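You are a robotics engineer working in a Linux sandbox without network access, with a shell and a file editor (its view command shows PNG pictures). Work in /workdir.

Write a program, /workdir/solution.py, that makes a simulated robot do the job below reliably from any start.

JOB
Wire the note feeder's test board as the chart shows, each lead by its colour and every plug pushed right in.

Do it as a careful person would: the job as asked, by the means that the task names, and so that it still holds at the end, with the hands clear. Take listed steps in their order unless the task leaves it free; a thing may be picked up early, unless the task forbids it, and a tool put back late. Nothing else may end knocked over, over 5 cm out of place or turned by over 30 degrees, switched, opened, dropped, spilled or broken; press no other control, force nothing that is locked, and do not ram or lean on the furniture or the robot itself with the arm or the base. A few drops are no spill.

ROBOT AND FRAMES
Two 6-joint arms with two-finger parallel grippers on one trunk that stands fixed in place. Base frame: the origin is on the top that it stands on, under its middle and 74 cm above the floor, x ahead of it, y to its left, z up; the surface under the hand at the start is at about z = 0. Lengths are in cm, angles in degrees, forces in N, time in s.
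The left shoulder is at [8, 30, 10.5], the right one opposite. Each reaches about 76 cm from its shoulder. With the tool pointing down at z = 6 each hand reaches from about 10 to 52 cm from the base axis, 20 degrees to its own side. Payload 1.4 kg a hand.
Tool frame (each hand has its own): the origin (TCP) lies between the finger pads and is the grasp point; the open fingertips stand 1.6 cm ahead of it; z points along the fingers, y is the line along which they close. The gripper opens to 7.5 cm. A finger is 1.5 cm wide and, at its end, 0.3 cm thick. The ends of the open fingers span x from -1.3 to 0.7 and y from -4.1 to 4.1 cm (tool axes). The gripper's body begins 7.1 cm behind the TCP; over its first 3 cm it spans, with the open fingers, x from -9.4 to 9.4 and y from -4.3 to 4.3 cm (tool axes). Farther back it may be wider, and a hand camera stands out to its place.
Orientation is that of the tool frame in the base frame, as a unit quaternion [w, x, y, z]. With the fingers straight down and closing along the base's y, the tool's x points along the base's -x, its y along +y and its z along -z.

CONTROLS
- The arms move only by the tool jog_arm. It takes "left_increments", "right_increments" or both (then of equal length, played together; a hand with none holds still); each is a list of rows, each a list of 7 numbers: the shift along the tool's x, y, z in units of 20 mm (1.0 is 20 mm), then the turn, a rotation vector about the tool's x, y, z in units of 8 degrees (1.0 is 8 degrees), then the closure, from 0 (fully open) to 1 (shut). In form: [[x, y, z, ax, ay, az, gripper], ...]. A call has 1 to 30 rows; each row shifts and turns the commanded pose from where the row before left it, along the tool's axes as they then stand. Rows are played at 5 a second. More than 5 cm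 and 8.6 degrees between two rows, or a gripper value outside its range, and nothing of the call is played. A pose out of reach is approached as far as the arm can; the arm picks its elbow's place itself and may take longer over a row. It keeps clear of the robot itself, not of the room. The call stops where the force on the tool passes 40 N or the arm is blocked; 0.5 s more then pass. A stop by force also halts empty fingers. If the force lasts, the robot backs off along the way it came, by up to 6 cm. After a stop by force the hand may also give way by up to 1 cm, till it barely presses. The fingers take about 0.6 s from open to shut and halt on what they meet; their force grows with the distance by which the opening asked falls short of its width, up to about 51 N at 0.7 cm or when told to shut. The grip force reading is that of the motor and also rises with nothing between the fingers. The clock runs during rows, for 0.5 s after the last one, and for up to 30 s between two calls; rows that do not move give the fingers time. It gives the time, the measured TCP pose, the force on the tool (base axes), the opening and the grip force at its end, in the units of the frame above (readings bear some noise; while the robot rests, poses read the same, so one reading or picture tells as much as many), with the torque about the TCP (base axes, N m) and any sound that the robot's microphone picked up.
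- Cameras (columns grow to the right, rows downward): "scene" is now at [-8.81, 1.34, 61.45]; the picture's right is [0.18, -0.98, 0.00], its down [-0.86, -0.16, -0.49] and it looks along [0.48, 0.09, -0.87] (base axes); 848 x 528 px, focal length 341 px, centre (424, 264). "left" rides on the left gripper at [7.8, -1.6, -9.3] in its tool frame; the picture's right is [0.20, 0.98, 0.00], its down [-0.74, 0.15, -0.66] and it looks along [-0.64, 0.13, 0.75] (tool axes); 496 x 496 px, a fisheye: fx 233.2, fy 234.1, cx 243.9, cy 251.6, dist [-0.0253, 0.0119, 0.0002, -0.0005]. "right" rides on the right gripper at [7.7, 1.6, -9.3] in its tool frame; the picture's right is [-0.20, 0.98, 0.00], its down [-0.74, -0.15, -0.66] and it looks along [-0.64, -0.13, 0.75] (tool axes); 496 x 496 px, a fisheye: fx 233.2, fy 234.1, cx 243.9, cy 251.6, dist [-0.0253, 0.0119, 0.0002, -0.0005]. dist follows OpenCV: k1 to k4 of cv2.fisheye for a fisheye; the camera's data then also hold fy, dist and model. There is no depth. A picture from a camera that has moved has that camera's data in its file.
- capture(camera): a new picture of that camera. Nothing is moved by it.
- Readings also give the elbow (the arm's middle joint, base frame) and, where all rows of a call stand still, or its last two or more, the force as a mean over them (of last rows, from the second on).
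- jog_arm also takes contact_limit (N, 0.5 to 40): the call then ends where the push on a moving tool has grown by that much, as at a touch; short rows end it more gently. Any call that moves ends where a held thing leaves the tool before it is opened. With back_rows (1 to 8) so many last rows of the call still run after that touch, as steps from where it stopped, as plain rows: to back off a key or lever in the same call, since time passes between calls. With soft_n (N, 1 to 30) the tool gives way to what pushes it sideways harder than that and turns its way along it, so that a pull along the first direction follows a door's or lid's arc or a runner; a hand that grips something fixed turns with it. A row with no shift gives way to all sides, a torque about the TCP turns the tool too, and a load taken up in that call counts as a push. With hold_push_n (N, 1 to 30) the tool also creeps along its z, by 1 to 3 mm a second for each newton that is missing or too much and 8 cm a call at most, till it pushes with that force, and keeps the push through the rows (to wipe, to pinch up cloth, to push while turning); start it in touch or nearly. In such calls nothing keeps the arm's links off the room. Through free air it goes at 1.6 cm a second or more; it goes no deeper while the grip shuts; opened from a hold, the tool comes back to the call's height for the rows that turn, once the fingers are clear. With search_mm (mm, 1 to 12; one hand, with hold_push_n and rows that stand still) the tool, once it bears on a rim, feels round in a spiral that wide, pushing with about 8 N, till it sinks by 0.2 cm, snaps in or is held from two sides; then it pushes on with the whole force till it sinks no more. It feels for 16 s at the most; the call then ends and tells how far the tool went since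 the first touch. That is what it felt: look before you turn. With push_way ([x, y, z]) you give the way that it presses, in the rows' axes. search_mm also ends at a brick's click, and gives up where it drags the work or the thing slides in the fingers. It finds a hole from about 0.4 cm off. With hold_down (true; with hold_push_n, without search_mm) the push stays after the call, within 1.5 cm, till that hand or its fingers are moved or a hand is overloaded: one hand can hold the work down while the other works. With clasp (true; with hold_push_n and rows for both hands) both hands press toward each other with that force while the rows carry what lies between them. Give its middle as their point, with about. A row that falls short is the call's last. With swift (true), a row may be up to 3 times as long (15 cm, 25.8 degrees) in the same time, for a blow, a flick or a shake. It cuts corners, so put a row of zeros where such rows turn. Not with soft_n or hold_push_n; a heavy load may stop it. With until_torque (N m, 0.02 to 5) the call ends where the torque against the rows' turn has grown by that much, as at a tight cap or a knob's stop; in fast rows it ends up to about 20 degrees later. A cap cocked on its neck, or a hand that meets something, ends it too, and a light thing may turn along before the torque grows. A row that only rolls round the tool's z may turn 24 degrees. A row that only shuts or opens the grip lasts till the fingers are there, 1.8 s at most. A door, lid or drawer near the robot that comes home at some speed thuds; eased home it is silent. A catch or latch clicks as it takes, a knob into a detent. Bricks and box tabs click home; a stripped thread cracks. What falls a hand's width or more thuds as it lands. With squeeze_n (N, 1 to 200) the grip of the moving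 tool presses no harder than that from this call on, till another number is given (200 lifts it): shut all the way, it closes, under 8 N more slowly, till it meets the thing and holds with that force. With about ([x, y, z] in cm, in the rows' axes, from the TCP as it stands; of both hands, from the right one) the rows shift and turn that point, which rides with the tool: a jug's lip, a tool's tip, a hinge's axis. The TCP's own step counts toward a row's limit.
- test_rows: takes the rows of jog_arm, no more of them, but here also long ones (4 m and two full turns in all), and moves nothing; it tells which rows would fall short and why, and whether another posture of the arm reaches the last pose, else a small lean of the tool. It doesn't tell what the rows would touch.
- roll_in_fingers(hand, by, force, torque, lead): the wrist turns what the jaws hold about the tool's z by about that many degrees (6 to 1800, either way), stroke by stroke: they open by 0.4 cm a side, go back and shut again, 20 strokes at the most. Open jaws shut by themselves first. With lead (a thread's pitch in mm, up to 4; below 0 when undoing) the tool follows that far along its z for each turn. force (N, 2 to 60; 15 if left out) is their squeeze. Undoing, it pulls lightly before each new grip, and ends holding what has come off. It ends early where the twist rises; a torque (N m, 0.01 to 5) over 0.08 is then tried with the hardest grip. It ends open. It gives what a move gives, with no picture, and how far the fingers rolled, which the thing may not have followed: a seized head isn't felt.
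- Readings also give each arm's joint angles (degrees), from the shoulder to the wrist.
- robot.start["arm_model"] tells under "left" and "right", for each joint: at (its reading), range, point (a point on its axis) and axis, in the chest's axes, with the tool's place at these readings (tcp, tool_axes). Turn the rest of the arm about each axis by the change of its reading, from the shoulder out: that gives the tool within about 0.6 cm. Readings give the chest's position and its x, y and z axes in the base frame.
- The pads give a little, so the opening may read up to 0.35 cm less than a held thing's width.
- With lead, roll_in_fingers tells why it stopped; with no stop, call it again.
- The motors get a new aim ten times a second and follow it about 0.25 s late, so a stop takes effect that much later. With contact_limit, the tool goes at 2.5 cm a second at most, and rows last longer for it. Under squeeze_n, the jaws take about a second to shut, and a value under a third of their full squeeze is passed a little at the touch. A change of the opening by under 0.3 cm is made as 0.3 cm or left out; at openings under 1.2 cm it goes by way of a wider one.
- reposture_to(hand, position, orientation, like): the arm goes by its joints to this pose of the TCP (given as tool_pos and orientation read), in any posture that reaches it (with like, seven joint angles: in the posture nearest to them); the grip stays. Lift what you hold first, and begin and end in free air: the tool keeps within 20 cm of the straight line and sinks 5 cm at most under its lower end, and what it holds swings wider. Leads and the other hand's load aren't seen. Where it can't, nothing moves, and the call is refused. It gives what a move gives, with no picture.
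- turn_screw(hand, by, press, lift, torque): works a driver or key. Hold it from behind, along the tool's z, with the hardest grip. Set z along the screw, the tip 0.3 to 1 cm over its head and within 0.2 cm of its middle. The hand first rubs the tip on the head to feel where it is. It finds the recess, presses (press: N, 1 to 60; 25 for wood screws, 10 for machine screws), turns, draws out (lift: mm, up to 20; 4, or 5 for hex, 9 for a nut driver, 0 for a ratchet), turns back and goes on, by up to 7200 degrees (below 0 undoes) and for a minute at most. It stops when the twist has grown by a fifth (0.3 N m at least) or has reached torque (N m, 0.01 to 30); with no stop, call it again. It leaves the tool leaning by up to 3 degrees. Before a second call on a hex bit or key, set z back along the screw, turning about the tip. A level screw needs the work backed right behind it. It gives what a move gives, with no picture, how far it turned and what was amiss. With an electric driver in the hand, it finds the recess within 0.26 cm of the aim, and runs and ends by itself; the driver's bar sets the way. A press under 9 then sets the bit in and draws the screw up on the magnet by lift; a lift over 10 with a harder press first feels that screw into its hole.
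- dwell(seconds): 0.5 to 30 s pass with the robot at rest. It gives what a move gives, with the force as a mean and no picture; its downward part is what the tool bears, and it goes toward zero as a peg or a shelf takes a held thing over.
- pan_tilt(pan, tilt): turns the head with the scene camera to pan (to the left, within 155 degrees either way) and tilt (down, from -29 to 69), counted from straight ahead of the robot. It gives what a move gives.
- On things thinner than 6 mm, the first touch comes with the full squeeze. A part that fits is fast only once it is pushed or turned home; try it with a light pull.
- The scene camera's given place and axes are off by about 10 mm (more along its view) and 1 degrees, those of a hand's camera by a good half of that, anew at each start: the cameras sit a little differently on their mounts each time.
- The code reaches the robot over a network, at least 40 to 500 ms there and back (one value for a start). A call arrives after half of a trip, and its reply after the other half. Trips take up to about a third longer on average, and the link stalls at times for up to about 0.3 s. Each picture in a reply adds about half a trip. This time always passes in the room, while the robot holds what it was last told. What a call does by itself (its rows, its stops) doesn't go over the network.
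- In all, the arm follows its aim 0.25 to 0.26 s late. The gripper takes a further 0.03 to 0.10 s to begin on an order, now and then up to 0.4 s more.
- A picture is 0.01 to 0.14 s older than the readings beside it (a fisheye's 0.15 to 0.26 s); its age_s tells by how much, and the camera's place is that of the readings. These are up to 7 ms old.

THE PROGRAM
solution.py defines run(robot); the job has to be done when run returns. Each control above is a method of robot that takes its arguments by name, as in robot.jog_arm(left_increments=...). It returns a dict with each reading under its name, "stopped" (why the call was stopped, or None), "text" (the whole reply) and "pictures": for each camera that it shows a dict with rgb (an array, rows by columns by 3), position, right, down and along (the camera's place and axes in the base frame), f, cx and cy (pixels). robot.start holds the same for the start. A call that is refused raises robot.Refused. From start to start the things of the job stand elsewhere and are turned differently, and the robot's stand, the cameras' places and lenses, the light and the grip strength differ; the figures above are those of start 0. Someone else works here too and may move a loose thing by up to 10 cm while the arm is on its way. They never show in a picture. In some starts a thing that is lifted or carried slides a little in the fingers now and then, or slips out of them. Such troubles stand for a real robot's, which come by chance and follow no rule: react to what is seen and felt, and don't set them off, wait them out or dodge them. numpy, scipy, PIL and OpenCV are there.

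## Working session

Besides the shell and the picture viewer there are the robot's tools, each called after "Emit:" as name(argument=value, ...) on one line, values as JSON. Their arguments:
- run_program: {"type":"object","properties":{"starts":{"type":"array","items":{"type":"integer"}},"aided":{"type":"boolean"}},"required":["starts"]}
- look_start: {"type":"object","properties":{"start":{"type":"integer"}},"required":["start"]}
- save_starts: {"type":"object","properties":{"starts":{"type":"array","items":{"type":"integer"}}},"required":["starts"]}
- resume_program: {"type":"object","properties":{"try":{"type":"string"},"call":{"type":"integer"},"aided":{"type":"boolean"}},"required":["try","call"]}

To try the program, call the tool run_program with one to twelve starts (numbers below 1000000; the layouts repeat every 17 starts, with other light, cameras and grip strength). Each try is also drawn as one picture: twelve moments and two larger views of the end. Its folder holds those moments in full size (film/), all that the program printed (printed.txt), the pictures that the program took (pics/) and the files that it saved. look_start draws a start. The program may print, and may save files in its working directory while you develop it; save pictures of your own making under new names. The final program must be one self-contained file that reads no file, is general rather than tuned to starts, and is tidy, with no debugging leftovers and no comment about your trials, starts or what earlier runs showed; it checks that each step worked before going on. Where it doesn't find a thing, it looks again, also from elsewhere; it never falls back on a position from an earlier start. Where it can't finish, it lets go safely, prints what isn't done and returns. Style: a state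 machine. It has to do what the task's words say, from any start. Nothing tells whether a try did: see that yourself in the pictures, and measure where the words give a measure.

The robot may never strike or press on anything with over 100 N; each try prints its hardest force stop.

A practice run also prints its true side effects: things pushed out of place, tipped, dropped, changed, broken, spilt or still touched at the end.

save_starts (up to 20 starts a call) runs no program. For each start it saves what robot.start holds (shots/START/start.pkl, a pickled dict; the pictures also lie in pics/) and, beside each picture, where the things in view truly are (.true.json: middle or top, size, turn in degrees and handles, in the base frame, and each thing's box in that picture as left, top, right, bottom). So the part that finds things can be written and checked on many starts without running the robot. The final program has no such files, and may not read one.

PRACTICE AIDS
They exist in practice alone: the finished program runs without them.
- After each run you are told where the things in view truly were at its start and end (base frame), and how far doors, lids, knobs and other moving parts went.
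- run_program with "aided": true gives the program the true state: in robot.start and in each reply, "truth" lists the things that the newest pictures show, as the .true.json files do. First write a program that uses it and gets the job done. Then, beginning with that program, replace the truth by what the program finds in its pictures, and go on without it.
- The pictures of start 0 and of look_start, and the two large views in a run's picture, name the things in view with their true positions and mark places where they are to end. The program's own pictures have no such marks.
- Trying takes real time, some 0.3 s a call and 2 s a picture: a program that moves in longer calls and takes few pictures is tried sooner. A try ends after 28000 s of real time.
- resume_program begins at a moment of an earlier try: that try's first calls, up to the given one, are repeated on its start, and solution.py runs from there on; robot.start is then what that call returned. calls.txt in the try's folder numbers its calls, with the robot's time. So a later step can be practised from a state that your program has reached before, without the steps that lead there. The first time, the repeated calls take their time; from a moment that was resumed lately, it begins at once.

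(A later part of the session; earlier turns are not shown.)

Emit:
run_program(starts=[704,705,706,707,708,709,710,711,712,713,714,715], aided=false)

```text
start 704: the program ran to its end; ended at 1337 s after 673 calls; force stops 1, the hardest at 41 N; side effects: none; picture: runs/064_start704/film.png
truly, at the start (base frame, cm): red lead middle [26.0, 5.7, 0.4]; red plug middle [34.8, 10.0, 0.6], turned 92.0 degrees; red plug middle [35.7, 6.1, 0.6], turned -73.0 degrees; yellow lead middle [26.2, 0.6, 0.3]; yellow plug middle [36.0, 1.0, 0.6], turned 76.0 degrees; yellow plug middle [35.3, -2.9, 0.6], turned -89.0 degrees; blue lead middle [41.8, 48.2, 0.3]; blue plug middle [37.0, 56.7, 0.6], turned 2.0 degrees; blue plug middle [40.8, 58.0, 0.6], turned 156.0 degrees; black lead middle [37.3, -11.8, 0.3]; black plug middle [46.6, -8.9, 0.6], turned 84.0 degrees; black plug middle [47.0, -12.9, 0.6], turned -73.0 degrees; test board middle [32.3, 32.4, 3.1], turned -97.0 degrees; wiring chart middle [61.0, 30.3, 13.3], turned -91.0 degrees
truly, at the end (base frame, cm): red lead middle [36.8, 42.0, 12.6]; red plug middle [30.0, 44.0, 5.8], turned 115.0 degrees; red plug middle [35.9, 43.4, 5.8], turned 155.0 degrees; yellow lead middle [30.2, 33.2, 14.4]; yellow plug middle [28.2, 26.1, 5.8], turned 85.0 degrees; yellow plug middle [29.6, 40.0, 5.8], turned 45.0 degrees; blue lead middle [30.5, 23.5, 10.6]; blue plug middle [33.8, 21.5, 5.8], turned -6.0 degrees; blue plug middle [27.9, 22.1, 5.8], turned -86.0 degrees; black lead middle [32.7, 32.8, 13.5]; black plug middle [34.2, 25.5, 5.8], turned 91.0 degrees; black plug middle [35.5, 39.4, 5.8], turned 66.0 degrees; test board middle [31.9, 32.7, 3.0], turned -96.0 degrees; yellow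 t-shirt middle [46.6, 87.8, 3.2], its own corners (two of the hem, then the upper outer ends) [[47.0, 79.9, 0.1], [46.2, 87.1, 0.1], [56.4, 92.7, 0.1], [38.9, 82.3, 0.1]], the middle of its top edge [48.8, 96.2, 0.5], 20% lying open
All eight plugs are in.

start 705: the program ran to its end; ended at 1132 s after 681 calls; force stops 0; side effects: none; picture: runs/064_start705/film.png
truly, at the start (base frame, cm): red lead middle [27.9, 5.3, 0.3]; red plug middle [37.5, 7.3, 0.6], turned 79.0 degrees; red plug middle [37.5, 3.3, 0.6], turned -81.0 degrees; yellow lead middle [28.0, -1.2, 0.3]; yellow plug middle [37.7, 2.0, 0.6], turned 86.0 degrees; yellow plug middle [37.5, -3.5, 0.6], turned -146.0 degrees; blue lead middle [47.9, 60.0, 0.3]; blue plug middle [43.2, 68.5, 0.6], turned -174.0 degrees; blue plug middle [47.1, 69.7, 0.6], turned 29.0 degrees; black lead middle [38.8, -3.4, 0.3]; black plug middle [48.5, -5.5, 0.6], turned 61.0 degrees; black plug middle [46.8, -9.1, 0.6], turned -61.0 degrees; test board middle [33.0, 29.2, 3.0], turned -96.0 degrees; wiring chart middle [59.5, 28.0, 13.3], turned -92.0 degrees
truly, at the end (base frame, cm): red lead middle [37.7, 42.1, 12.9]; red plug middle [31.3, 40.5, 5.8], turned 14.0 degrees; red plug middle [37.2, 39.8, 5.8], turned -20.0 degrees; yellow lead middle [30.5, 29.7, 14.6]; yellow plug middle [30.8, 36.5, 5.8], turned -138.0 degrees; yellow plug middle [29.3, 22.6, 5.8], turned -121.0 degrees; blue lead middle [31.7, 21.1, 12.2]; blue plug middle [34.8, 17.9, 5.8], turned -2.0 degrees; blue plug middle [28.9, 18.6, 5.8], turned -106.0 degrees; black lead middle [34.5, 29.3, 14.1]; black plug middle [35.2, 21.9, 5.8], turned 99.0 degrees; black plug middle [36.8, 35.8, 5.8], turned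 67.0 degrees; test board middle [33.0, 29.2, 3.0], turned -96.0 degrees; yellow t-shirt middle [46.6, 87.8, 3.2], its own corners (two of the hem, then the upper outer ends) [[47.0, 79.9, 0.1], [46.2, 87.1, 0.1], [56.4, 92.7, 0.1], [38.9, 82.3, 0.1]], the middle of its top edge [48.8, 96.2, 0.5], 20% lying open
pick: the left hand shut to 0.0 cm, not on a plug's body
All eight plugs are in.

start 706: the program ran to its end; ended at 1348 s after 684 calls; force stops 1, the hardest at 40 N; side effects: none; picture: runs/064_start706/film.png
truly, at the start (base frame, cm): red lead middle [28.0, 6.3, 0.3]; red plug middle [37.4, 8.8, 0.6], turned 82.0 degrees; red plug middle [37.6, 4.8, 0.6], turned -76.0 degrees; yellow lead middle [28.7, -0.8, 0.3]; yellow plug middle [38.2, 1.4, 0.6], turned 80.0 degrees; yellow plug middle [38.2, -2.6, 0.6], turned -78.0 degrees; blue lead middle [48.7, 60.8, 0.3]; blue plug middle [41.9, 67.7, 0.6], turned -158.0 degrees; blue plug middle [45.2, 69.9, 0.6], turned 44.0 degrees; black lead middle [38.4, -8.4, 0.3]; black plug middle [47.7, -5.6, 0.6], turned 84.0 degrees; black plug middle [48.0, -9.5, 0.6], turned -74.0 degrees; test board middle [30.5, 30.3, 3.0], turned -94.0 degrees; wiring chart middle [61.4, 28.0, 13.3], turned -91.0 degrees
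truly, at the end (base frame, cm): red lead middle [34.4, 44.4, 12.0]; red plug middle [28.3, 41.5, 5.8], turned 22.0 degrees; red plug middle [34.3, 41.0, 5.8], turned -15.0 degrees; yellow lead middle [29.2, 30.8, 14.4]; yellow plug middle [27.0, 23.6, 5.8], turned 73.0 degrees; yellow plug middle [28.0, 37.5, 5.8], turned 41.0 degrees; blue lead middle [29.8, 21.3, 12.2]; blue plug middle [32.7, 19.1, 5.8], turned -29.0 degrees; blue plug middle [26.7, 19.6, 5.8], turned -111.0 degrees; black lead middle [32.6, 30.5, 14.2]; black plug middle [33.0, 23.1, 5.8], turned 80.0 degrees; black plug middle [34.0, 37.0, 5.8], turned 54.0 degrees; test board middle [30.5, 30.3, 3.0], turned -94.0 degrees; yellow t-shirt middle [46.6, 87.8, 3.2], its own corners (two of the hem, then the upper outer ends) [[47.0, 79.9, 0.1], [46.2, 87.1, 0.1], [56.4, 92.7, 0.1], [38.9, 82.3, 0.1]], the middle of its top edge [48.8, 96.2, 0.5], 20% lying open
All eight plugs are in.

start 707: the program ran to its end; ended at 1228 s after 653 calls; force stops 0; side effects: none; picture: runs/064_start707/film.png
truly, at the start (base frame, cm): red lead middle [27.9, 5.3, 0.3]; red plug middle [37.5, 7.3, 0.6], turned 81.0 degrees; red plug middle [37.5, 3.3, 0.6], turned -80.0 degrees; yellow lead middle [27.9, -1.5, 0.3]; yellow plug middle [37.5, 0.5, 0.6], turned 81.0 degrees; yellow plug middle [37.5, -3.5, 0.6], turned -80.0 degrees; blue lead middle [33.7, 52.0, 0.3]; blue plug middle [33.8, 61.8, 0.6], turned 135.0 degrees; blue plug middle [37.7, 61.0, 0.6], turned 22.0 degrees; black lead middle [20.0, -9.2, 0.3]; black plug middle [29.1, -5.7, 0.6], turned 90.0 degrees; black plug middle [29.7, -9.6, 0.6], turned -71.0 degrees; test board middle [31.9, 29.7, 3.1], turned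 -104.0 degrees; wiring chart middle [59.2, 27.1, 13.3], turned -90.0 degrees
truly, at the end (base frame, cm): red lead middle [39.3, 38.5, 11.4]; red plug middle [31.7, 41.2, 5.8], turned 29.0 degrees; red plug middle [37.5, 39.8, 5.8], turned -26.0 degrees; yellow lead middle [30.4, 30.6, 14.4]; yellow plug middle [27.4, 23.7, 5.8], turned 69.0 degrees; yellow plug middle [30.8, 37.3, 5.8], turned 48.0 degrees; blue lead middle [29.6, 21.4, 11.7]; blue plug middle [32.2, 18.4, 5.8], turned -14.0 degrees; blue plug middle [26.4, 19.8, 5.8], turned -90.0 degrees; black lead middle [35.1, 29.6, 14.1]; black plug middle [33.2, 22.3, 5.8], turned 104.0 degrees; black plug middle [36.6, 35.9, 5.8], turned 61.0 degrees; test board middle [32.0, 29.8, 3.0], turned -104.0 degrees; yellow t-shirt middle [46.6, 87.8, 3.2], its own corners (two of the hem, then the upper outer ends) [[47.0, 79.9, 0.1], [46.2, 87.1, 0.1], [56.4, 92.7, 0.1], [38.9, 82.3, 0.1]], the middle of its top edge [48.8, 96.2, 0.5], 20% lying open
All eight plugs are in.

start 708: the program ran to its end; ended at 1073 s after 656 calls; force stops 0; side effects: none; picture: runs/064_start708/film.png
truly, at the start (base frame, cm): red lead middle [20.0, -0.7, 0.3]; red plug middle [28.6, 3.8, 0.6], turned 95.0 degrees; red plug middle [29.7, 0.0, 0.6], turned -63.0 degrees; yellow lead middle [22.0, -7.2, 0.3]; yellow plug middle [31.3, -4.3, 0.6], turned 85.0 degrees; yellow plug middle [31.7, -8.2, 0.6], turned -73.0 degrees; blue lead middle [40.1, 44.3, 0.3]; blue plug middle [36.7, 53.5, 0.6], turned 159.0 degrees; blue plug middle [40.7, 54.0, 0.6], turned 14.0 degrees; black lead middle [25.0, -15.3, 0.3]; black plug middle [34.1, -11.8, 0.6], turned 88.0 degrees; black plug middle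 [34.7, -15.8, 0.6], turned -69.0 degrees; test board middle [29.9, 26.6, 3.0], turned -78.0 degrees; wiring chart middle [55.3, 25.3, 13.3], turned -89.0 degrees
truly, at the end (base frame, cm): red lead middle [32.4, 36.1, 10.9]; red plug middle [24.8, 36.8, 5.8], turned 18.0 degrees; red plug middle [30.7, 38.0, 5.8], turned 0.0 degrees; yellow lead middle [26.3, 25.6, 12.9]; yellow plug middle [25.6, 32.8, 5.8], turned 58.0 degrees; yellow plug middle [28.4, 19.1, 5.8], turned -129.0 degrees; blue lead middle [31.2, 17.4, 12.7]; blue plug middle [35.1, 16.4, 5.8], turned 19.0 degrees; blue plug middle [29.2, 15.2, 5.8], turned -90.0 degrees; black lead middle [33.5, 27.0, 14.6]; black plug middle [34.3, 20.3, 5.8], turned 76.0 degrees; black plug middle [31.5, 34.0, 5.8], turned 43.0 degrees; test board middle [29.9, 26.6, 3.0], turned -78.0 degrees; yellow t-shirt middle [41.6, 82.8, 3.2], its own corners (two of the hem, then the upper outer ends) [[42.0, 74.9, 0.1], [41.2, 82.1, 0.1], [51.4, 87.7, 0.1], [33.9, 77.3, 0.1]], the middle of its top edge [43.8, 91.2, 0.5], 20% lying open; wiring chart middle [55.3, 25.3, 13.3], turned -89.0 degrees
All eight plugs are in.

start 709: the program ran to its end; ended at 2525 s after 1463 calls; force stops 0; side effects: fd board was pushed out of place; picture: runs/064_start709/film.png
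truly, at the start (base frame, cm): red lead middle [25.2, -1.8, 0.3]; red plug middle [33.6, 3.1, 0.6], turned 101.0 degrees; red plug middle [34.9, -0.6, 0.6], turned -67.0 degrees; yellow lead middle [27.9, -6.7, 0.3]; yellow plug middle [37.5, -4.5, 0.6], turned 87.0 degrees; yellow plug middle [37.5, -8.5, 0.6], turned -82.0 degrees; blue lead middle [40.5, 52.2, 0.3]; blue plug middle [36.3, 61.0, 0.6], turned -178.0 degrees; blue plug middle [40.2, 61.9, 0.6], turned 25.0 degrees; black lead middle [34.9, -18.4, 0.3]; black plug middle [43.3, -13.4, 0.6], turned 98.0 degrees; black plug middle [44.6, -17.2, 0.6], turned -59.0 degrees; test board middle [30.0, 26.2, 3.0], turned -100.0 degrees; wiring chart middle [59.5, 21.3, 13.3], turned -87.0 degrees
truly, at the end (base frame, cm): red lead middle [38.1, 56.9, 11.4]; red plug middle [30.3, 56.2, 5.8], turned 37.0 degrees; red plug middle [35.7, 58.8, 5.8], turned -18.0 degrees; yellow lead middle [33.9, 45.2, 14.5]; yellow plug middle [38.2, 40.0, 5.8], turned 102.0 degrees; yellow plug middle [32.1, 52.6, 5.8], turned 85.0 degrees; blue lead middle [28.7, 13.7, 1.4]; blue plug middle [27.7, 11.9, 0.6], turned 59.0 degrees; blue plug middle [32.9, 9.7, 0.6], turned -65.0 degrees; black lead middle [38.6, 47.4, 13.2]; black plug middle [43.6, 42.6, 5.8], turned 112.0 degrees; black plug middle [37.5, 55.2, 5.8], turned 89.0 degrees; test board middle [37.8, 47.6, 3.0], turned -64.0 degrees; yellow t-shirt middle [46.6, 82.8, 3.2], its own corners (two of the hem, then the upper outer ends) [[47.0, 74.9, 0.1], [46.2, 82.1, 0.1], [56.4, 87.7, 0.1], [38.9, 77.3, 0.1]], the middle of its top edge [48.8, 91.2, 0.5], 20% lying open
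pick: neither hand can get at the blue plug
pick: neither hand can get at the blue plug
pick: the left camera does not show the blue plug where it was
recover: the left arm was stopped on its way
recover: the left arm was stopped on its way
present: the left arm was stopped on its way
pick: the left arm was stopped on its way
pick: the left camera does not show the blue plug where it was
pick: the left arm was stopped on its way
pick: the left arm was stopped on its way
pick: the left arm was stopped on its way
pick: the left arm was stopped on its way
find: the left arm was stopped on its way
insert: socket MOTOR + is not seen where it was
insert: socket MOTOR + is not seen where it was
insert: socket MOTOR + is not seen where it was
insert: socket MOTOR + is not seen where it was
insert: socket MOTOR + is not seen where it was
insert: socket MOTOR + is not seen where it was
insert: socket MOTOR + is not seen where it was
pick: the left hand shut to 0.0 cm, not on a plug's body
insert: socket MOTOR + is not seen where it was
pick: the left hand shut to 0.0 cm, not on a plug's body
pick: the left hand shut to 0.0 cm, not on a plug's body
pick: the left hand shut to 0.0 cm, not on a plug's body
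pick: the left hand shut to 0.0 cm, not on a plug's body
pick: the left hand shut to 0.0 cm, not on a plug's body
pick: the left hand shut to 0.0 cm, not on a plug's body
pick: the left hand shut to 0.0 cm, not on a plug's body
pick: the left hand shut to 0.0 cm, not on a plug's body
pick: the left hand shut to 0.0 cm, not on a plug's body
pick: the left hand shut to 0.0 cm, not on a plug's body
pick: the left hand shut to 0.0 cm, not on a plug's body
pick: the left hand shut to 0.0 cm, not on a plug's body
pick: the left hand shut to 0.0 cm, not on a plug's body
pick: the left hand shut to 0.0 cm, not on a plug's body
pick: the left hand shut to 0.0 cm, not on a plug's body
pick: the left hand shut to 0.0 cm, not on a plug's body
pick: the left hand shut to 0.0 cm, not on a plug's body
pick: the left hand shut to 0.0 cm, not on a plug's body
pick: the left hand shut to 0.0 cm, not on a plug's body
Not done: no plug has snapped home at MOTOR +, BUTTON OUT.

start 710: the program ran to its end; ended at 1144 s after 677 calls; force stops 0; side effects: none; picture: runs/064_start710/film.png
truly, at the start (base frame, cm): red lead middle [29.0, 6.6, 0.3]; red plug middle [38.4, 9.0, 0.6], turned 82.0 degrees; red plug middle [38.7, 5.0, 0.6], turned -69.0 degrees; yellow lead middle [27.3, 0.4, 0.3]; yellow plug middle [37.1, 1.4, 0.6], turned -27.0 degrees; yellow plug middle [36.6, -2.6, 0.6], turned -117.0 degrees; blue lead middle [36.8, 62.3, 0.3]; blue plug middle [36.3, 72.0, 0.6], turned 160.0 degrees; blue plug middle [40.3, 71.4, 0.6], turned 2.0 degrees; black lead middle [39.4, -3.6, 0.3]; black plug middle [49.1, -3.7, 0.6], turned 62.0 degrees; black plug middle [48.2, -7.6, 0.6], turned -87.0 degrees; test board middle [33.8, 31.6, 3.0], turned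 -76.0 degrees; wiring chart middle [60.9, 33.2, 13.3], turned -91.0 degrees
truly, at the end (base frame, cm): red lead middle [34.6, 43.0, 13.7]; red plug middle [28.2, 41.6, 5.8], turned 40.0 degrees; red plug middle [34.0, 43.0, 5.8], turned 2.0 degrees; yellow lead middle [31.9, 31.0, 14.6]; yellow plug middle [29.2, 37.7, 5.8], turned -121.0 degrees; yellow plug middle [32.6, 24.1, 5.8], turned -96.0 degrees; blue lead middle [39.4, 21.0, 14.2]; blue plug middle [33.5, 20.2, 5.8], turned 52.0 degrees; blue plug middle [39.3, 21.7, 5.8], turned -12.0 degrees; black lead middle [35.9, 31.9, 14.2]; black plug middle [38.4, 25.6, 5.8], turned 87.0 degrees; black plug middle [35.0, 39.1, 5.8], turned 65.0 degrees; test board middle [33.8, 31.6, 3.0], turned -76.0 degrees; wiring chart middle [60.9, 33.2, 13.3], turned -91.0 degrees; yellow t-shirt middle [46.6, 87.8, 3.2], its own corners (two of the hem, then the upper outer ends) [[47.0, 79.9, 0.1], [46.2, 87.1, 0.1], [56.4, 92.7, 0.1], [38.9, 82.3, 0.1]], the middle of its top edge [48.8, 96.2, 0.5], 20% lying open
pick: the left hand shut to 0.0 cm, not on a plug's body
All eight plugs are in.

start 711: the program ran to its end; ended at 1137 s after 704 calls; force stops 0; side effects: none; picture: runs/064_start711/film.png
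truly, at the start (base frame, cm): red lead middle [24.5, 1.0, 0.3]; red plug middle [34.1, 2.8, 0.6], turned 76.0 degrees; red plug middle [34.0, -1.2, 0.6], turned -79.0 degrees; yellow lead middle [27.5, -6.7, 0.3]; yellow plug middle [37.0, -4.3, 0.6], turned -103.0 degrees; yellow plug middle [37.1, -8.3, 0.6], turned 170.0 degrees; blue lead middle [40.8, 46.3, 0.3]; blue plug middle [38.8, 55.9, 0.6], turned 177.0 degrees; blue plug middle [42.9, 56.1, 0.6], turned 179.0 degrees; black lead middle [34.9, -7.1, 0.3]; black plug middle [44.1, -10.8, 0.6], turned -123.0 degrees; black plug middle [41.7, -14.1, 0.6], turned -123.0 degrees; test board middle [31.8, 24.9, 3.1], turned -101.0 degrees; wiring chart middle [59.1, 23.8, 13.3], turned -89.0 degrees
truly, at the end (base frame, cm): red lead middle [37.8, 37.2, 12.7]; red plug middle [31.0, 36.3, 5.8], turned 0.0 degrees; red plug middle [36.8, 35.1, 5.8], turned -28.0 degrees; yellow lead middle [29.8, 25.2, 14.3]; yellow plug middle [30.2, 32.3, 5.8], turned -119.0 degrees; yellow plug middle [27.5, 18.6, 5.8], turned -108.0 degrees; blue lead middle [30.3, 16.9, 13.2]; blue plug middle [32.7, 13.5, 5.8], turned -12.0 degrees; blue plug middle [26.7, 14.7, 5.8], turned -109.0 degrees; black lead middle [33.2, 24.9, 13.9]; black plug middle [33.4, 17.5, 5.8], turned 78.0 degrees; black plug middle [36.1, 31.2, 5.8], turned 73.0 degrees; test board middle [31.8, 24.9, 3.0], turned -101.0 degrees; yellow t-shirt middle [46.6, 82.8, 3.2], its own corners (two of the hem, then the upper outer ends) [[47.0, 74.9, 0.1], [46.2, 82.1, 0.1], [56.4, 87.7, 0.1], [38.9, 77.3, 0.1]], the middle of its top edge [48.8, 91.2, 0.5], 20% lying open
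pick: the left hand shut to 0.0 cm, not on a plug's body
pick: the left hand shut to 0.0 cm, not on a plug's body
pick: the left hand shut to 0.0 cm, not on a plug's body
All eight plugs are in.

start 712: the program ran to its end; ended at 1342 s after 697 calls; force stops 0; side effects: none; picture: runs/064_start712/film.png
truly, at the start (base frame, cm): red lead middle [24.1, 9.3, 0.3]; red plug middle [33.8, 10.3, 0.6], turned 73.0 degrees; red plug middle [33.4, 6.3, 0.6], turned -85.0 degrees; yellow lead middle [24.4, -2.6, 0.3]; yellow plug middle [33.3, 1.2, 0.6], turned 83.0 degrees; yellow plug middle [34.1, -2.8, 0.6], turned -174.0 degrees; blue lead middle [42.7, 57.7, 0.3]; blue plug middle [36.3, 65.0, 0.6], turned -162.0 degrees; blue plug middle [39.7, 67.0, 0.6], turned 41.0 degrees; black lead middle [35.0, -3.1, 0.3]; black plug middle [41.9, 3.7, 0.6], turned 107.0 degrees; black plug middle [44.0, 0.3, 0.6], turned -44.0 degrees; test board middle [32.9, 32.3, 3.0], turned -82.0 degrees; wiring chart middle [59.8, 26.1, 13.3], turned -90.0 degrees
truly, at the end (base frame, cm): red lead middle [36.2, 42.3, 12.0]; red plug middle [28.3, 42.7, 5.8], turned 38.0 degrees; red plug middle [34.3, 43.6, 5.8], turned -7.0 degrees; yellow lead middle [30.7, 31.8, 14.6]; yellow plug middle [28.9, 38.8, 5.8], turned -107.0 degrees; yellow plug middle [31.0, 24.9, 5.8], turned -100.0 degrees; blue lead middle [34.1, 22.9, 12.3]; blue plug middle [37.5, 21.8, 5.8], turned 8.0 degrees; blue plug middle [31.6, 21.0, 5.8], turned -89.0 degrees; black lead middle [32.4, 32.7, 6.6]; black plug middle [36.9, 25.8, 5.8], turned 69.0 degrees; black plug middle [34.9, 39.7, 5.8], turned 97.0 degrees; test board middle [32.9, 32.3, 3.0], turned -82.0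 degrees; yellow t-shirt middle [46.6, 87.8, 3.2], its own corners (two of the hem, then the upper outer ends) [[47.0, 79.9, 0.1], [46.2, 87.1, 0.1], [56.4, 92.7, 0.1], [38.9, 82.3, 0.1]], the middle of its top edge [48.8, 96.2, 0.5], 20% lying open
regrasp: the left arm cannot reach [30.5 27.  23.7]
pick: the left hand shut to 0.0 cm, not on a plug's body
All eight plugs are in.

start 713: the program ran to its end; ended at 1193 s after 663 calls; force stops 3, the hardest at 45 N; side effects: none; picture: runs/064_start713/film.png
truly, at the start (base frame, cm): red lead middle [23.3, 5.6, 0.3]; red plug middle [32.6, 8.5, 0.6], turned 85.0 degrees; red plug middle [33.0, 4.5, 0.6], turned -75.0 degrees; yellow lead middle [27.9, -1.5, 0.3]; yellow plug middle [37.5, 0.5, 0.6], turned 86.0 degrees; yellow plug middle [37.5, -3.5, 0.6], turned -79.0 degrees; blue lead middle [38.7, 53.1, 0.3]; blue plug middle [43.1, 61.9, 0.6], turned 108.0 degrees; blue plug middle [46.3, 59.4, 0.6], turned 63.0 degrees; black lead middle [36.9, 0.6, 0.3]; black plug middle [46.4, 2.8, 0.6], turned -84.0 degrees; black plug middle [46.5, -1.2, 0.6], turned -86.0 degrees; test board middle [30.8, 33.4, 3.1], turned -92.0 degrees; wiring chart middle [59.2, 31.0, 13.3], turned -88.0 degrees
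truly, at the end (base frame, cm): red lead middle [36.0, 42.3, 9.1]; red plug middle [28.5, 44.5, 5.8], turned 19.0 degrees; red plug middle [34.5, 44.2, 5.8], turned -19.0 degrees; yellow lead middle [29.1, 33.9, 14.4]; yellow plug middle [27.7, 26.5, 5.8], turned 82.0 degrees; yellow plug middle [28.3, 40.5, 5.8], turned 54.0 degrees; blue lead middle [30.3, 25.4, 12.4]; blue plug middle [33.5, 22.2, 5.8], turned 0.0 degrees; blue plug middle [27.5, 22.5, 5.8], turned -87.0 degrees; black lead middle [31.8, 33.6, 13.3]; black plug middle [33.7, 26.2, 5.8], turned 84.0 degrees; black plug middle [34.3, 40.2, 5.8], turned 98.0 degrees; test board middle [31.0, 33.3, 3.0], turned -93.0 degrees; wiring chart middle [59.2, 31.0, 13.3], turned -88.0 degrees; yellow t-shirt middle [46.6, 87.8, 3.2], its own corners (two of the hem, then the upper outer ends) [[47.0, 79.9, 0.1], [46.2, 87.1, 0.1], [56.4, 92.7, 0.1], [38.9, 82.3, 0.1]], the middle of its top edge [48.8, 96.2, 0.5], 20% lying open
All eight plugs are in.

start 714: the program ran to its end; ended at 1207 s after 641 calls; force stops 0; side effects: none; picture: runs/064_start714/film.png
truly, at the start (base frame, cm): red lead middle [20.0, -0.1, 0.3]; red plug middle [28.6, 4.3, 0.6], turned 99.0 degrees; red plug middle [29.8, 0.5, 0.6], turned 79.0 degrees; yellow lead middle [24.0, -5.8, 0.3]; yellow plug middle [33.4, -3.3, 0.6], turned 76.0 degrees; yellow plug middle [33.5, -7.3, 0.6], turned -80.0 degrees; blue lead middle [38.6, 50.1, 0.3]; blue plug middle [38.3, 59.9, 0.6], turned 156.0 degrees; blue plug middle [42.3, 59.1, 0.6], turned -2.0 degrees; black lead middle [18.3, -19.7, 0.3]; black plug middle [25.5, -13.2, 0.6], turned 109.0 degrees; black plug middle [27.6, -16.6, 0.6],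 turned -48.0 degrees; wiring chart middle [54.0, 24.4, 13.3], turned -91.0 degrees; test board middle [24.2, 28.9, 3.0], turned -91.0 degrees
truly, at the end (base frame, cm): red lead middle [28.6, 39.6, 13.2]; red plug middle [27.5, 39.8, 5.8], turned -17.0 degrees; red plug middle [21.5, 40.0, 5.8], turned -80.0 degrees; yellow lead middle [25.3, 28.9, 12.5]; yellow plug middle [21.1, 22.0, 5.8], turned 53.0 degrees; yellow plug middle [21.4, 36.0, 5.8], turned -47.0 degrees; blue lead middle [23.7, 19.9, 12.6]; blue plug middle [27.0, 17.9, 5.8], turned 7.0 degrees; blue plug middle [21.0, 18.0, 5.8], turned -98.0 degrees; black lead middle [25.0, 28.9, 13.4]; black plug middle [27.1, 21.9, 5.8], turned 68.0 degrees; black plug middle [27.4, 35.8, 5.8], turned 56.0 degrees; test board middle [24.2, 28.9, 3.0], turned -91.0 degrees; yellow t-shirt middle [41.6, 82.8, 3.2], its own corners (two of the hem, then the upper outer ends) [[42.0, 74.9, 0.1], [41.2, 82.1, 0.1], [51.4, 87.7, 0.1], [33.9, 77.3, 0.1]], the middle of its top edge [43.8, 91.2, 0.5], 20% lying open; wiring chart middle [54.0, 24.4, 13.3], turned -91.0 degrees
All eight plugs are in.

start 715: the program ran to its end; ended at 1329 s after 667 calls; force stops 1, the hardest at 42 N; side effects: none; picture: runs/064_start715/film.png
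truly, at the start (base frame, cm): red lead middle [26.6, 7.7, 0.3]; red plug middle [36.5, 8.8, 0.6], turned 70.0 degrees; red plug middle [35.7, 5.9, 0.6], turned 29.0 degrees; yellow lead middle [28.1, -0.2, 0.3]; yellow plug middle [37.8, 1.1, 0.6], turned 85.0 degrees; yellow plug middle [37.5, -2.9, 0.6], turned -79.0 degrees; blue lead middle [30.8, 51.6, 0.3]; blue plug middle [33.5, 61.1, 0.6], turned 76.0 degrees; blue plug middle [37.0, 59.3, 0.6], turned 112.0 degrees; black lead middle [37.5, 2.2, 0.3]; black plug middle [47.4, 2.8, 0.6], turned 72.0 degrees; black plug middle [46.7, -1.1, 0.6], turned 48.0 degrees; test board middle [29.1, 31.9, 3.1], turned -103.0 degrees; wiring chart middle [59.2, 28.7, 13.3], turned -88.0 degrees
truly, at the end (base frame, cm): red lead middle [35.9, 43.4, 12.6]; red plug middle [28.7, 43.3, 5.8], turned -18.0 degrees; red plug middle [34.5, 42.0, 5.8], turned -29.0 degrees; yellow lead middle [30.4, 32.1, 12.6]; yellow plug middle [24.7, 25.8, 5.8], turned 57.0 degrees; yellow plug middle [27.8, 39.4, 5.8], turned 0.0 degrees; blue lead middle [27.4, 25.1, 12.3]; blue plug middle [29.7, 20.5, 5.8], turned 1.0 degrees; blue plug middle [23.8, 21.9, 5.8], turned -64.0 degrees; black lead middle [32.2, 32.0, 13.9]; black plug middle [30.6, 24.4, 5.8], turned 104.0 degrees; black plug middle [33.6, 38.1, 5.8], turned 50.0 degrees; test board middle [29.2, 31.9, 3.0], turned -103.0 degrees; wiring chart middle [59.2, 28.7, 13.3], turned -88.0 degrees; yellow t-shirt middle [46.6, 87.8, 3.2], its own corners (two of the hem, then the upper outer ends) [[47.0, 79.9, 0.1], [46.2, 87.1, 0.1], [56.4, 92.7, 0.1], [38.9, 82.3, 0.1]], the middle of its top edge [48.8, 96.2, 0.5], 20% lying open
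All eight plugs are in.
```

```bash
cd /workdir; md5sum solution.py /tmp/sol_064.py; ls runs/064_start709 runs/064_start709/film; grep -n "reposture" runs/064_start709/calls.txt | tr '\n' ';' | cut -c1-2500
```

```text
d8310c5f03042d3193e09b6befe42ccb  solution.py
d8310c5f03042d3193e09b6befe42ccb  /tmp/sol_064.py
runs/064_start709:
calls.txt
film
film.png
pics
printed.txt
solution.py

runs/064_start709/film:
00_0s.png
01_44s.png
02_140s.png
03_231s.png
04_359s.png
05_553s.png
06_838s.png
07_1034s.png
08_1279s.png
09_1579s.png
10_2052s.png
11_2525s.png
68:68 146.2 s reposture_to;69:69 147.0 s reposture_to;135:135 255.5 s reposture_to;146:146 274.3 s reposture_to;147:147 275.1 s reposture_to;206:206 361.3 s reposture_to;215:215 374.6 s reposture_to;216:216 375.4 s reposture_to;281:281 479.1 s reposture_to;292:292 498.2 s reposture_to;293:293 499.0 s reposture_to;349:349 581.3 s reposture_to;359:359 597.4 s reposture_to;360:360 598.2 s reposture_to;429:429 707.5 s reposture_to;440:440 723.4 s reposture_to;441:441 724.1 s reposture_to;499:499 815.1 s reposture_to;530:530 870.5 s reposture_to;531:531 871.2 s reposture_to;539:539 883.0 s reposture_to;547:547 892.0 s reposture_to;554:554 899.5 s reposture_to;557:557 905.1 s reposture_to;562:562 913.3 s reposture_to;563:563 914.1 s reposture_to;607:607 996.5 s reposture_to;608:608 997.3 s reposture_to;612:612 1006.4 s reposture_to;622:622 1021.5 s reposture_to;623:623 1022.2 s reposture_to;633:633 1040.5 s reposture_to;634:634 1041.2 s reposture_to;643:643 1051.5 s reposture_to;655:655 1071.7 s reposture_to;656:656 1072.4 s reposture_to;660:660 1081.2 s reposture_to;670:670 1097.5 s reposture_to;671:671 1098.3 s reposture_to;675:675 1106.0 s reposture_to;687:687 1125.9 s reposture_to;688:688 1126.6 s reposture_to;690:690 1130.5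 s reposture_to;713:713 1171.6 s reposture_to;742:742 1231.7 s reposture_to;743:743 1232.5 s reposture_to;808:808 1342.4 s reposture_to;809:809 1343.1 s reposture_to;884:884 1468.8 s reposture_to;885:885 1469.5 s reposture_to;956:956 1592.7 s reposture_to;957:957 1593.4 s reposture_to;1027:1027 1718.7 s reposture_to;1028:1028 1719.5 s reposture_to;1044:1044 1752.3 s reposture_to;1045:1045 1753.1 s reposture_to;1109:1109 1855.5 s reposture_to;1110:1110 1856.3 s reposture_to;1126:1126 1884.1 s reposture_to;1127:1127 1884.8 s reposture_to;1145:1145 1921.2 s reposture_to;1146:1146 1922.0 s reposture_to;1166:1166 1961.6 s reposture_to;1167:1167 1962.4 s reposture_to;1186:1186 2002.2 s reposture_to;1187:1187 2003.0 s reposture_to;1205:1205 2041.9 s reposture_to;1206:1206 2042.6 s reposture_to;1224:1224 2075.7 s reposture_to;1225:1225 2076.5 s reposture_to;1242:1242 2108.2 s reposture_to;1243:1243 2109.0 s reposture_to;1260:1260 2138.9 s reposture_to;1261:1261 2139.7 s reposture_to;1278:1278 2174.3 s reposture_to;1279:1279 2175.1 s reposture_to;1298:1298 2216.2 s reposture_to;1299:1299 2217.0 s reposture_to;1317:1317 2253.8 s reposture_to;1318:1318 2254.6 s reposture_to;1336:1336 2292.2 s reposture_to;1337:1337 2292.9 s reposture_to;1356:1356 23
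```

View /workdir/runs/064_start709/film.png

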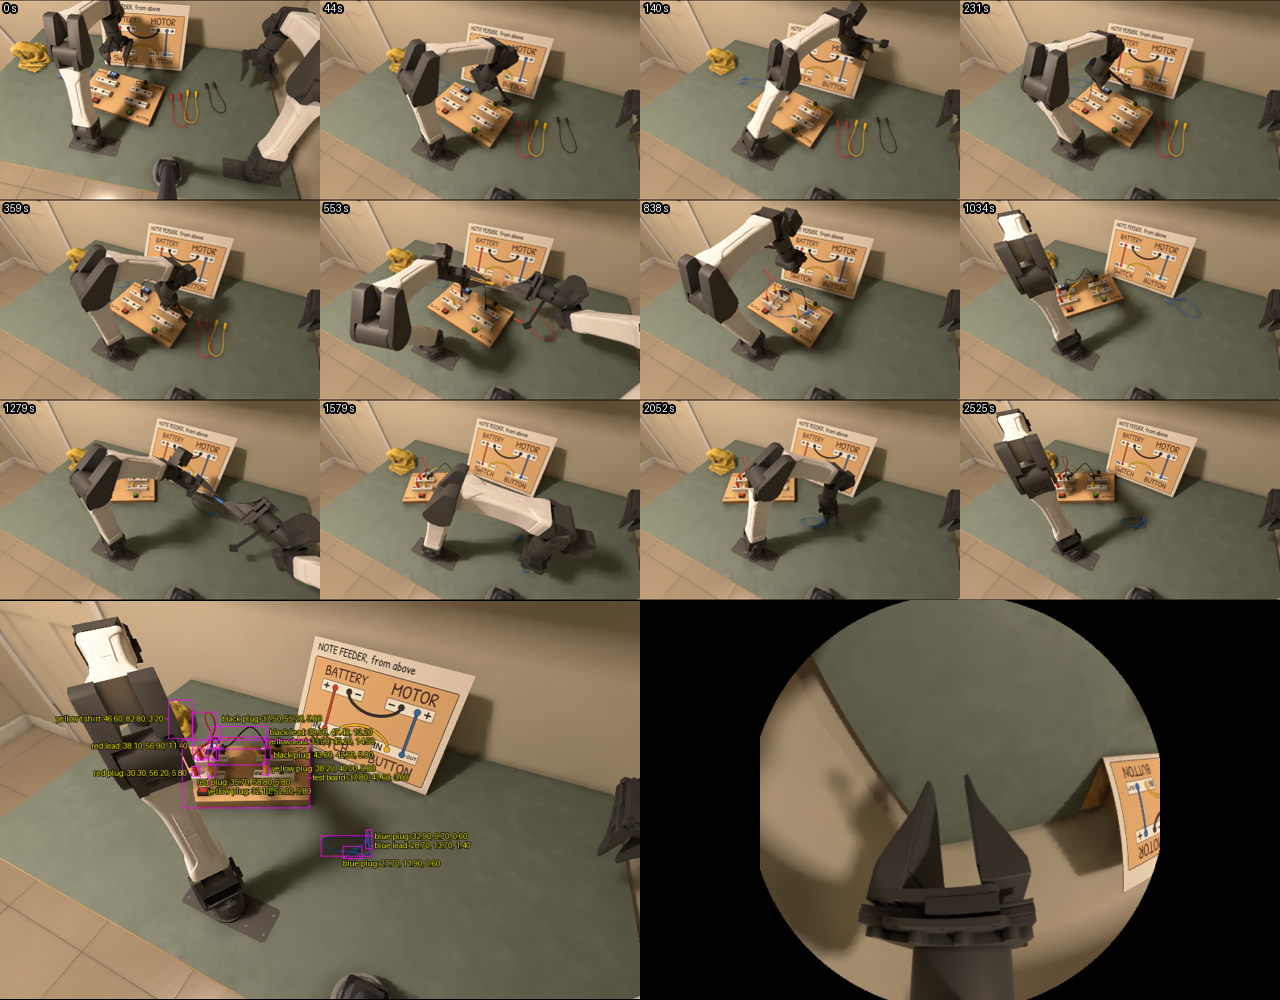

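```bash
cd /workdir; md5sum solution.py /tmp/sol_064.py; cat runs/064_start709/printed.txt | head -80; wc -l src/*
```

```text
d8310c5f03042d3193e09b6befe42ccb  solution.py
d8310c5f03042d3193e09b6befe42ccb  /tmp/sol_064.py
pick: neither hand can get at the blue plug
pick: neither hand can get at the blue plug
pick: the left camera does not show the blue plug where it was
recover: the left arm was stopped on its way
recover: the left arm was stopped on its way
present: the left arm was stopped on its way
pick: the left arm was stopped on its way
pick: the left camera does not show the blue plug where it was
pick: the left arm was stopped on its way
pick: the left arm was stopped on its way
pick: the left arm was stopped on its way
pick: the left arm was stopped on its way
find: the left arm was stopped on its way
insert: socket MOTOR + is not seen where it was
insert: socket MOTOR + is not seen where it was
insert: socket MOTOR + is not seen where it was
insert: socket MOTOR + is not seen where it was
insert: socket MOTOR + is not seen where it was
insert: socket MOTOR + is not seen where it was
insert: socket MOTOR + is not seen where it was
pick: the left hand shut to 0.0 cm, not on a plug's body
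insert: socket MOTOR + is not seen where it was
pick: the left hand shut to 0.0 cm, not on a plug's body
pick: the left hand shut to 0.0 cm, not on a plug's body
pick: the left hand shut to 0.0 cm, not on a plug's body
pick: the left hand shut to 0.0 cm, not on a plug's body
pick: the left hand shut to 0.0 cm, not on a plug's body
pick: the left hand shut to 0.0 cm, not on a plug's body
pick: the left hand shut to 0.0 cm, not on a plug's body
pick: the left hand shut to 0.0 cm, not on a plug's body
pick: the left hand shut to 0.0 cm, not on a plug's body
pick: the left hand shut to 0.0 cm, not on a plug's body
pick: the left hand shut to 0.0 cm, not on a plug's body
pick: the left hand shut to 0.0 cm, not on a plug's body
pick: the left hand shut to 0.0 cm, not on a plug's body
pick: the left hand shut to 0.0 cm, not on a plug's body
pick: the left hand shut to 0.0 cm, not on a plug's body
pick: the left hand shut to 0.0 cm, not on a plug's body
pick: the left hand shut to 0.0 cm, not on a plug's body
pick: the left hand shut to 0.0 cm, not on a plug's body
pick: the left hand shut to 0.0 cm, not on a plug's body
Not done: no plug has snapped home at MOTOR +, BUTTON OUT.
    76 src/a_head.py
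   346 src/b_arm.py
   160 src/c_view.py
   202 src/d_board.py
   191 src/e_room.py
   198 src/f_plug.py
   825 src/g_job.py
  1998 total
```

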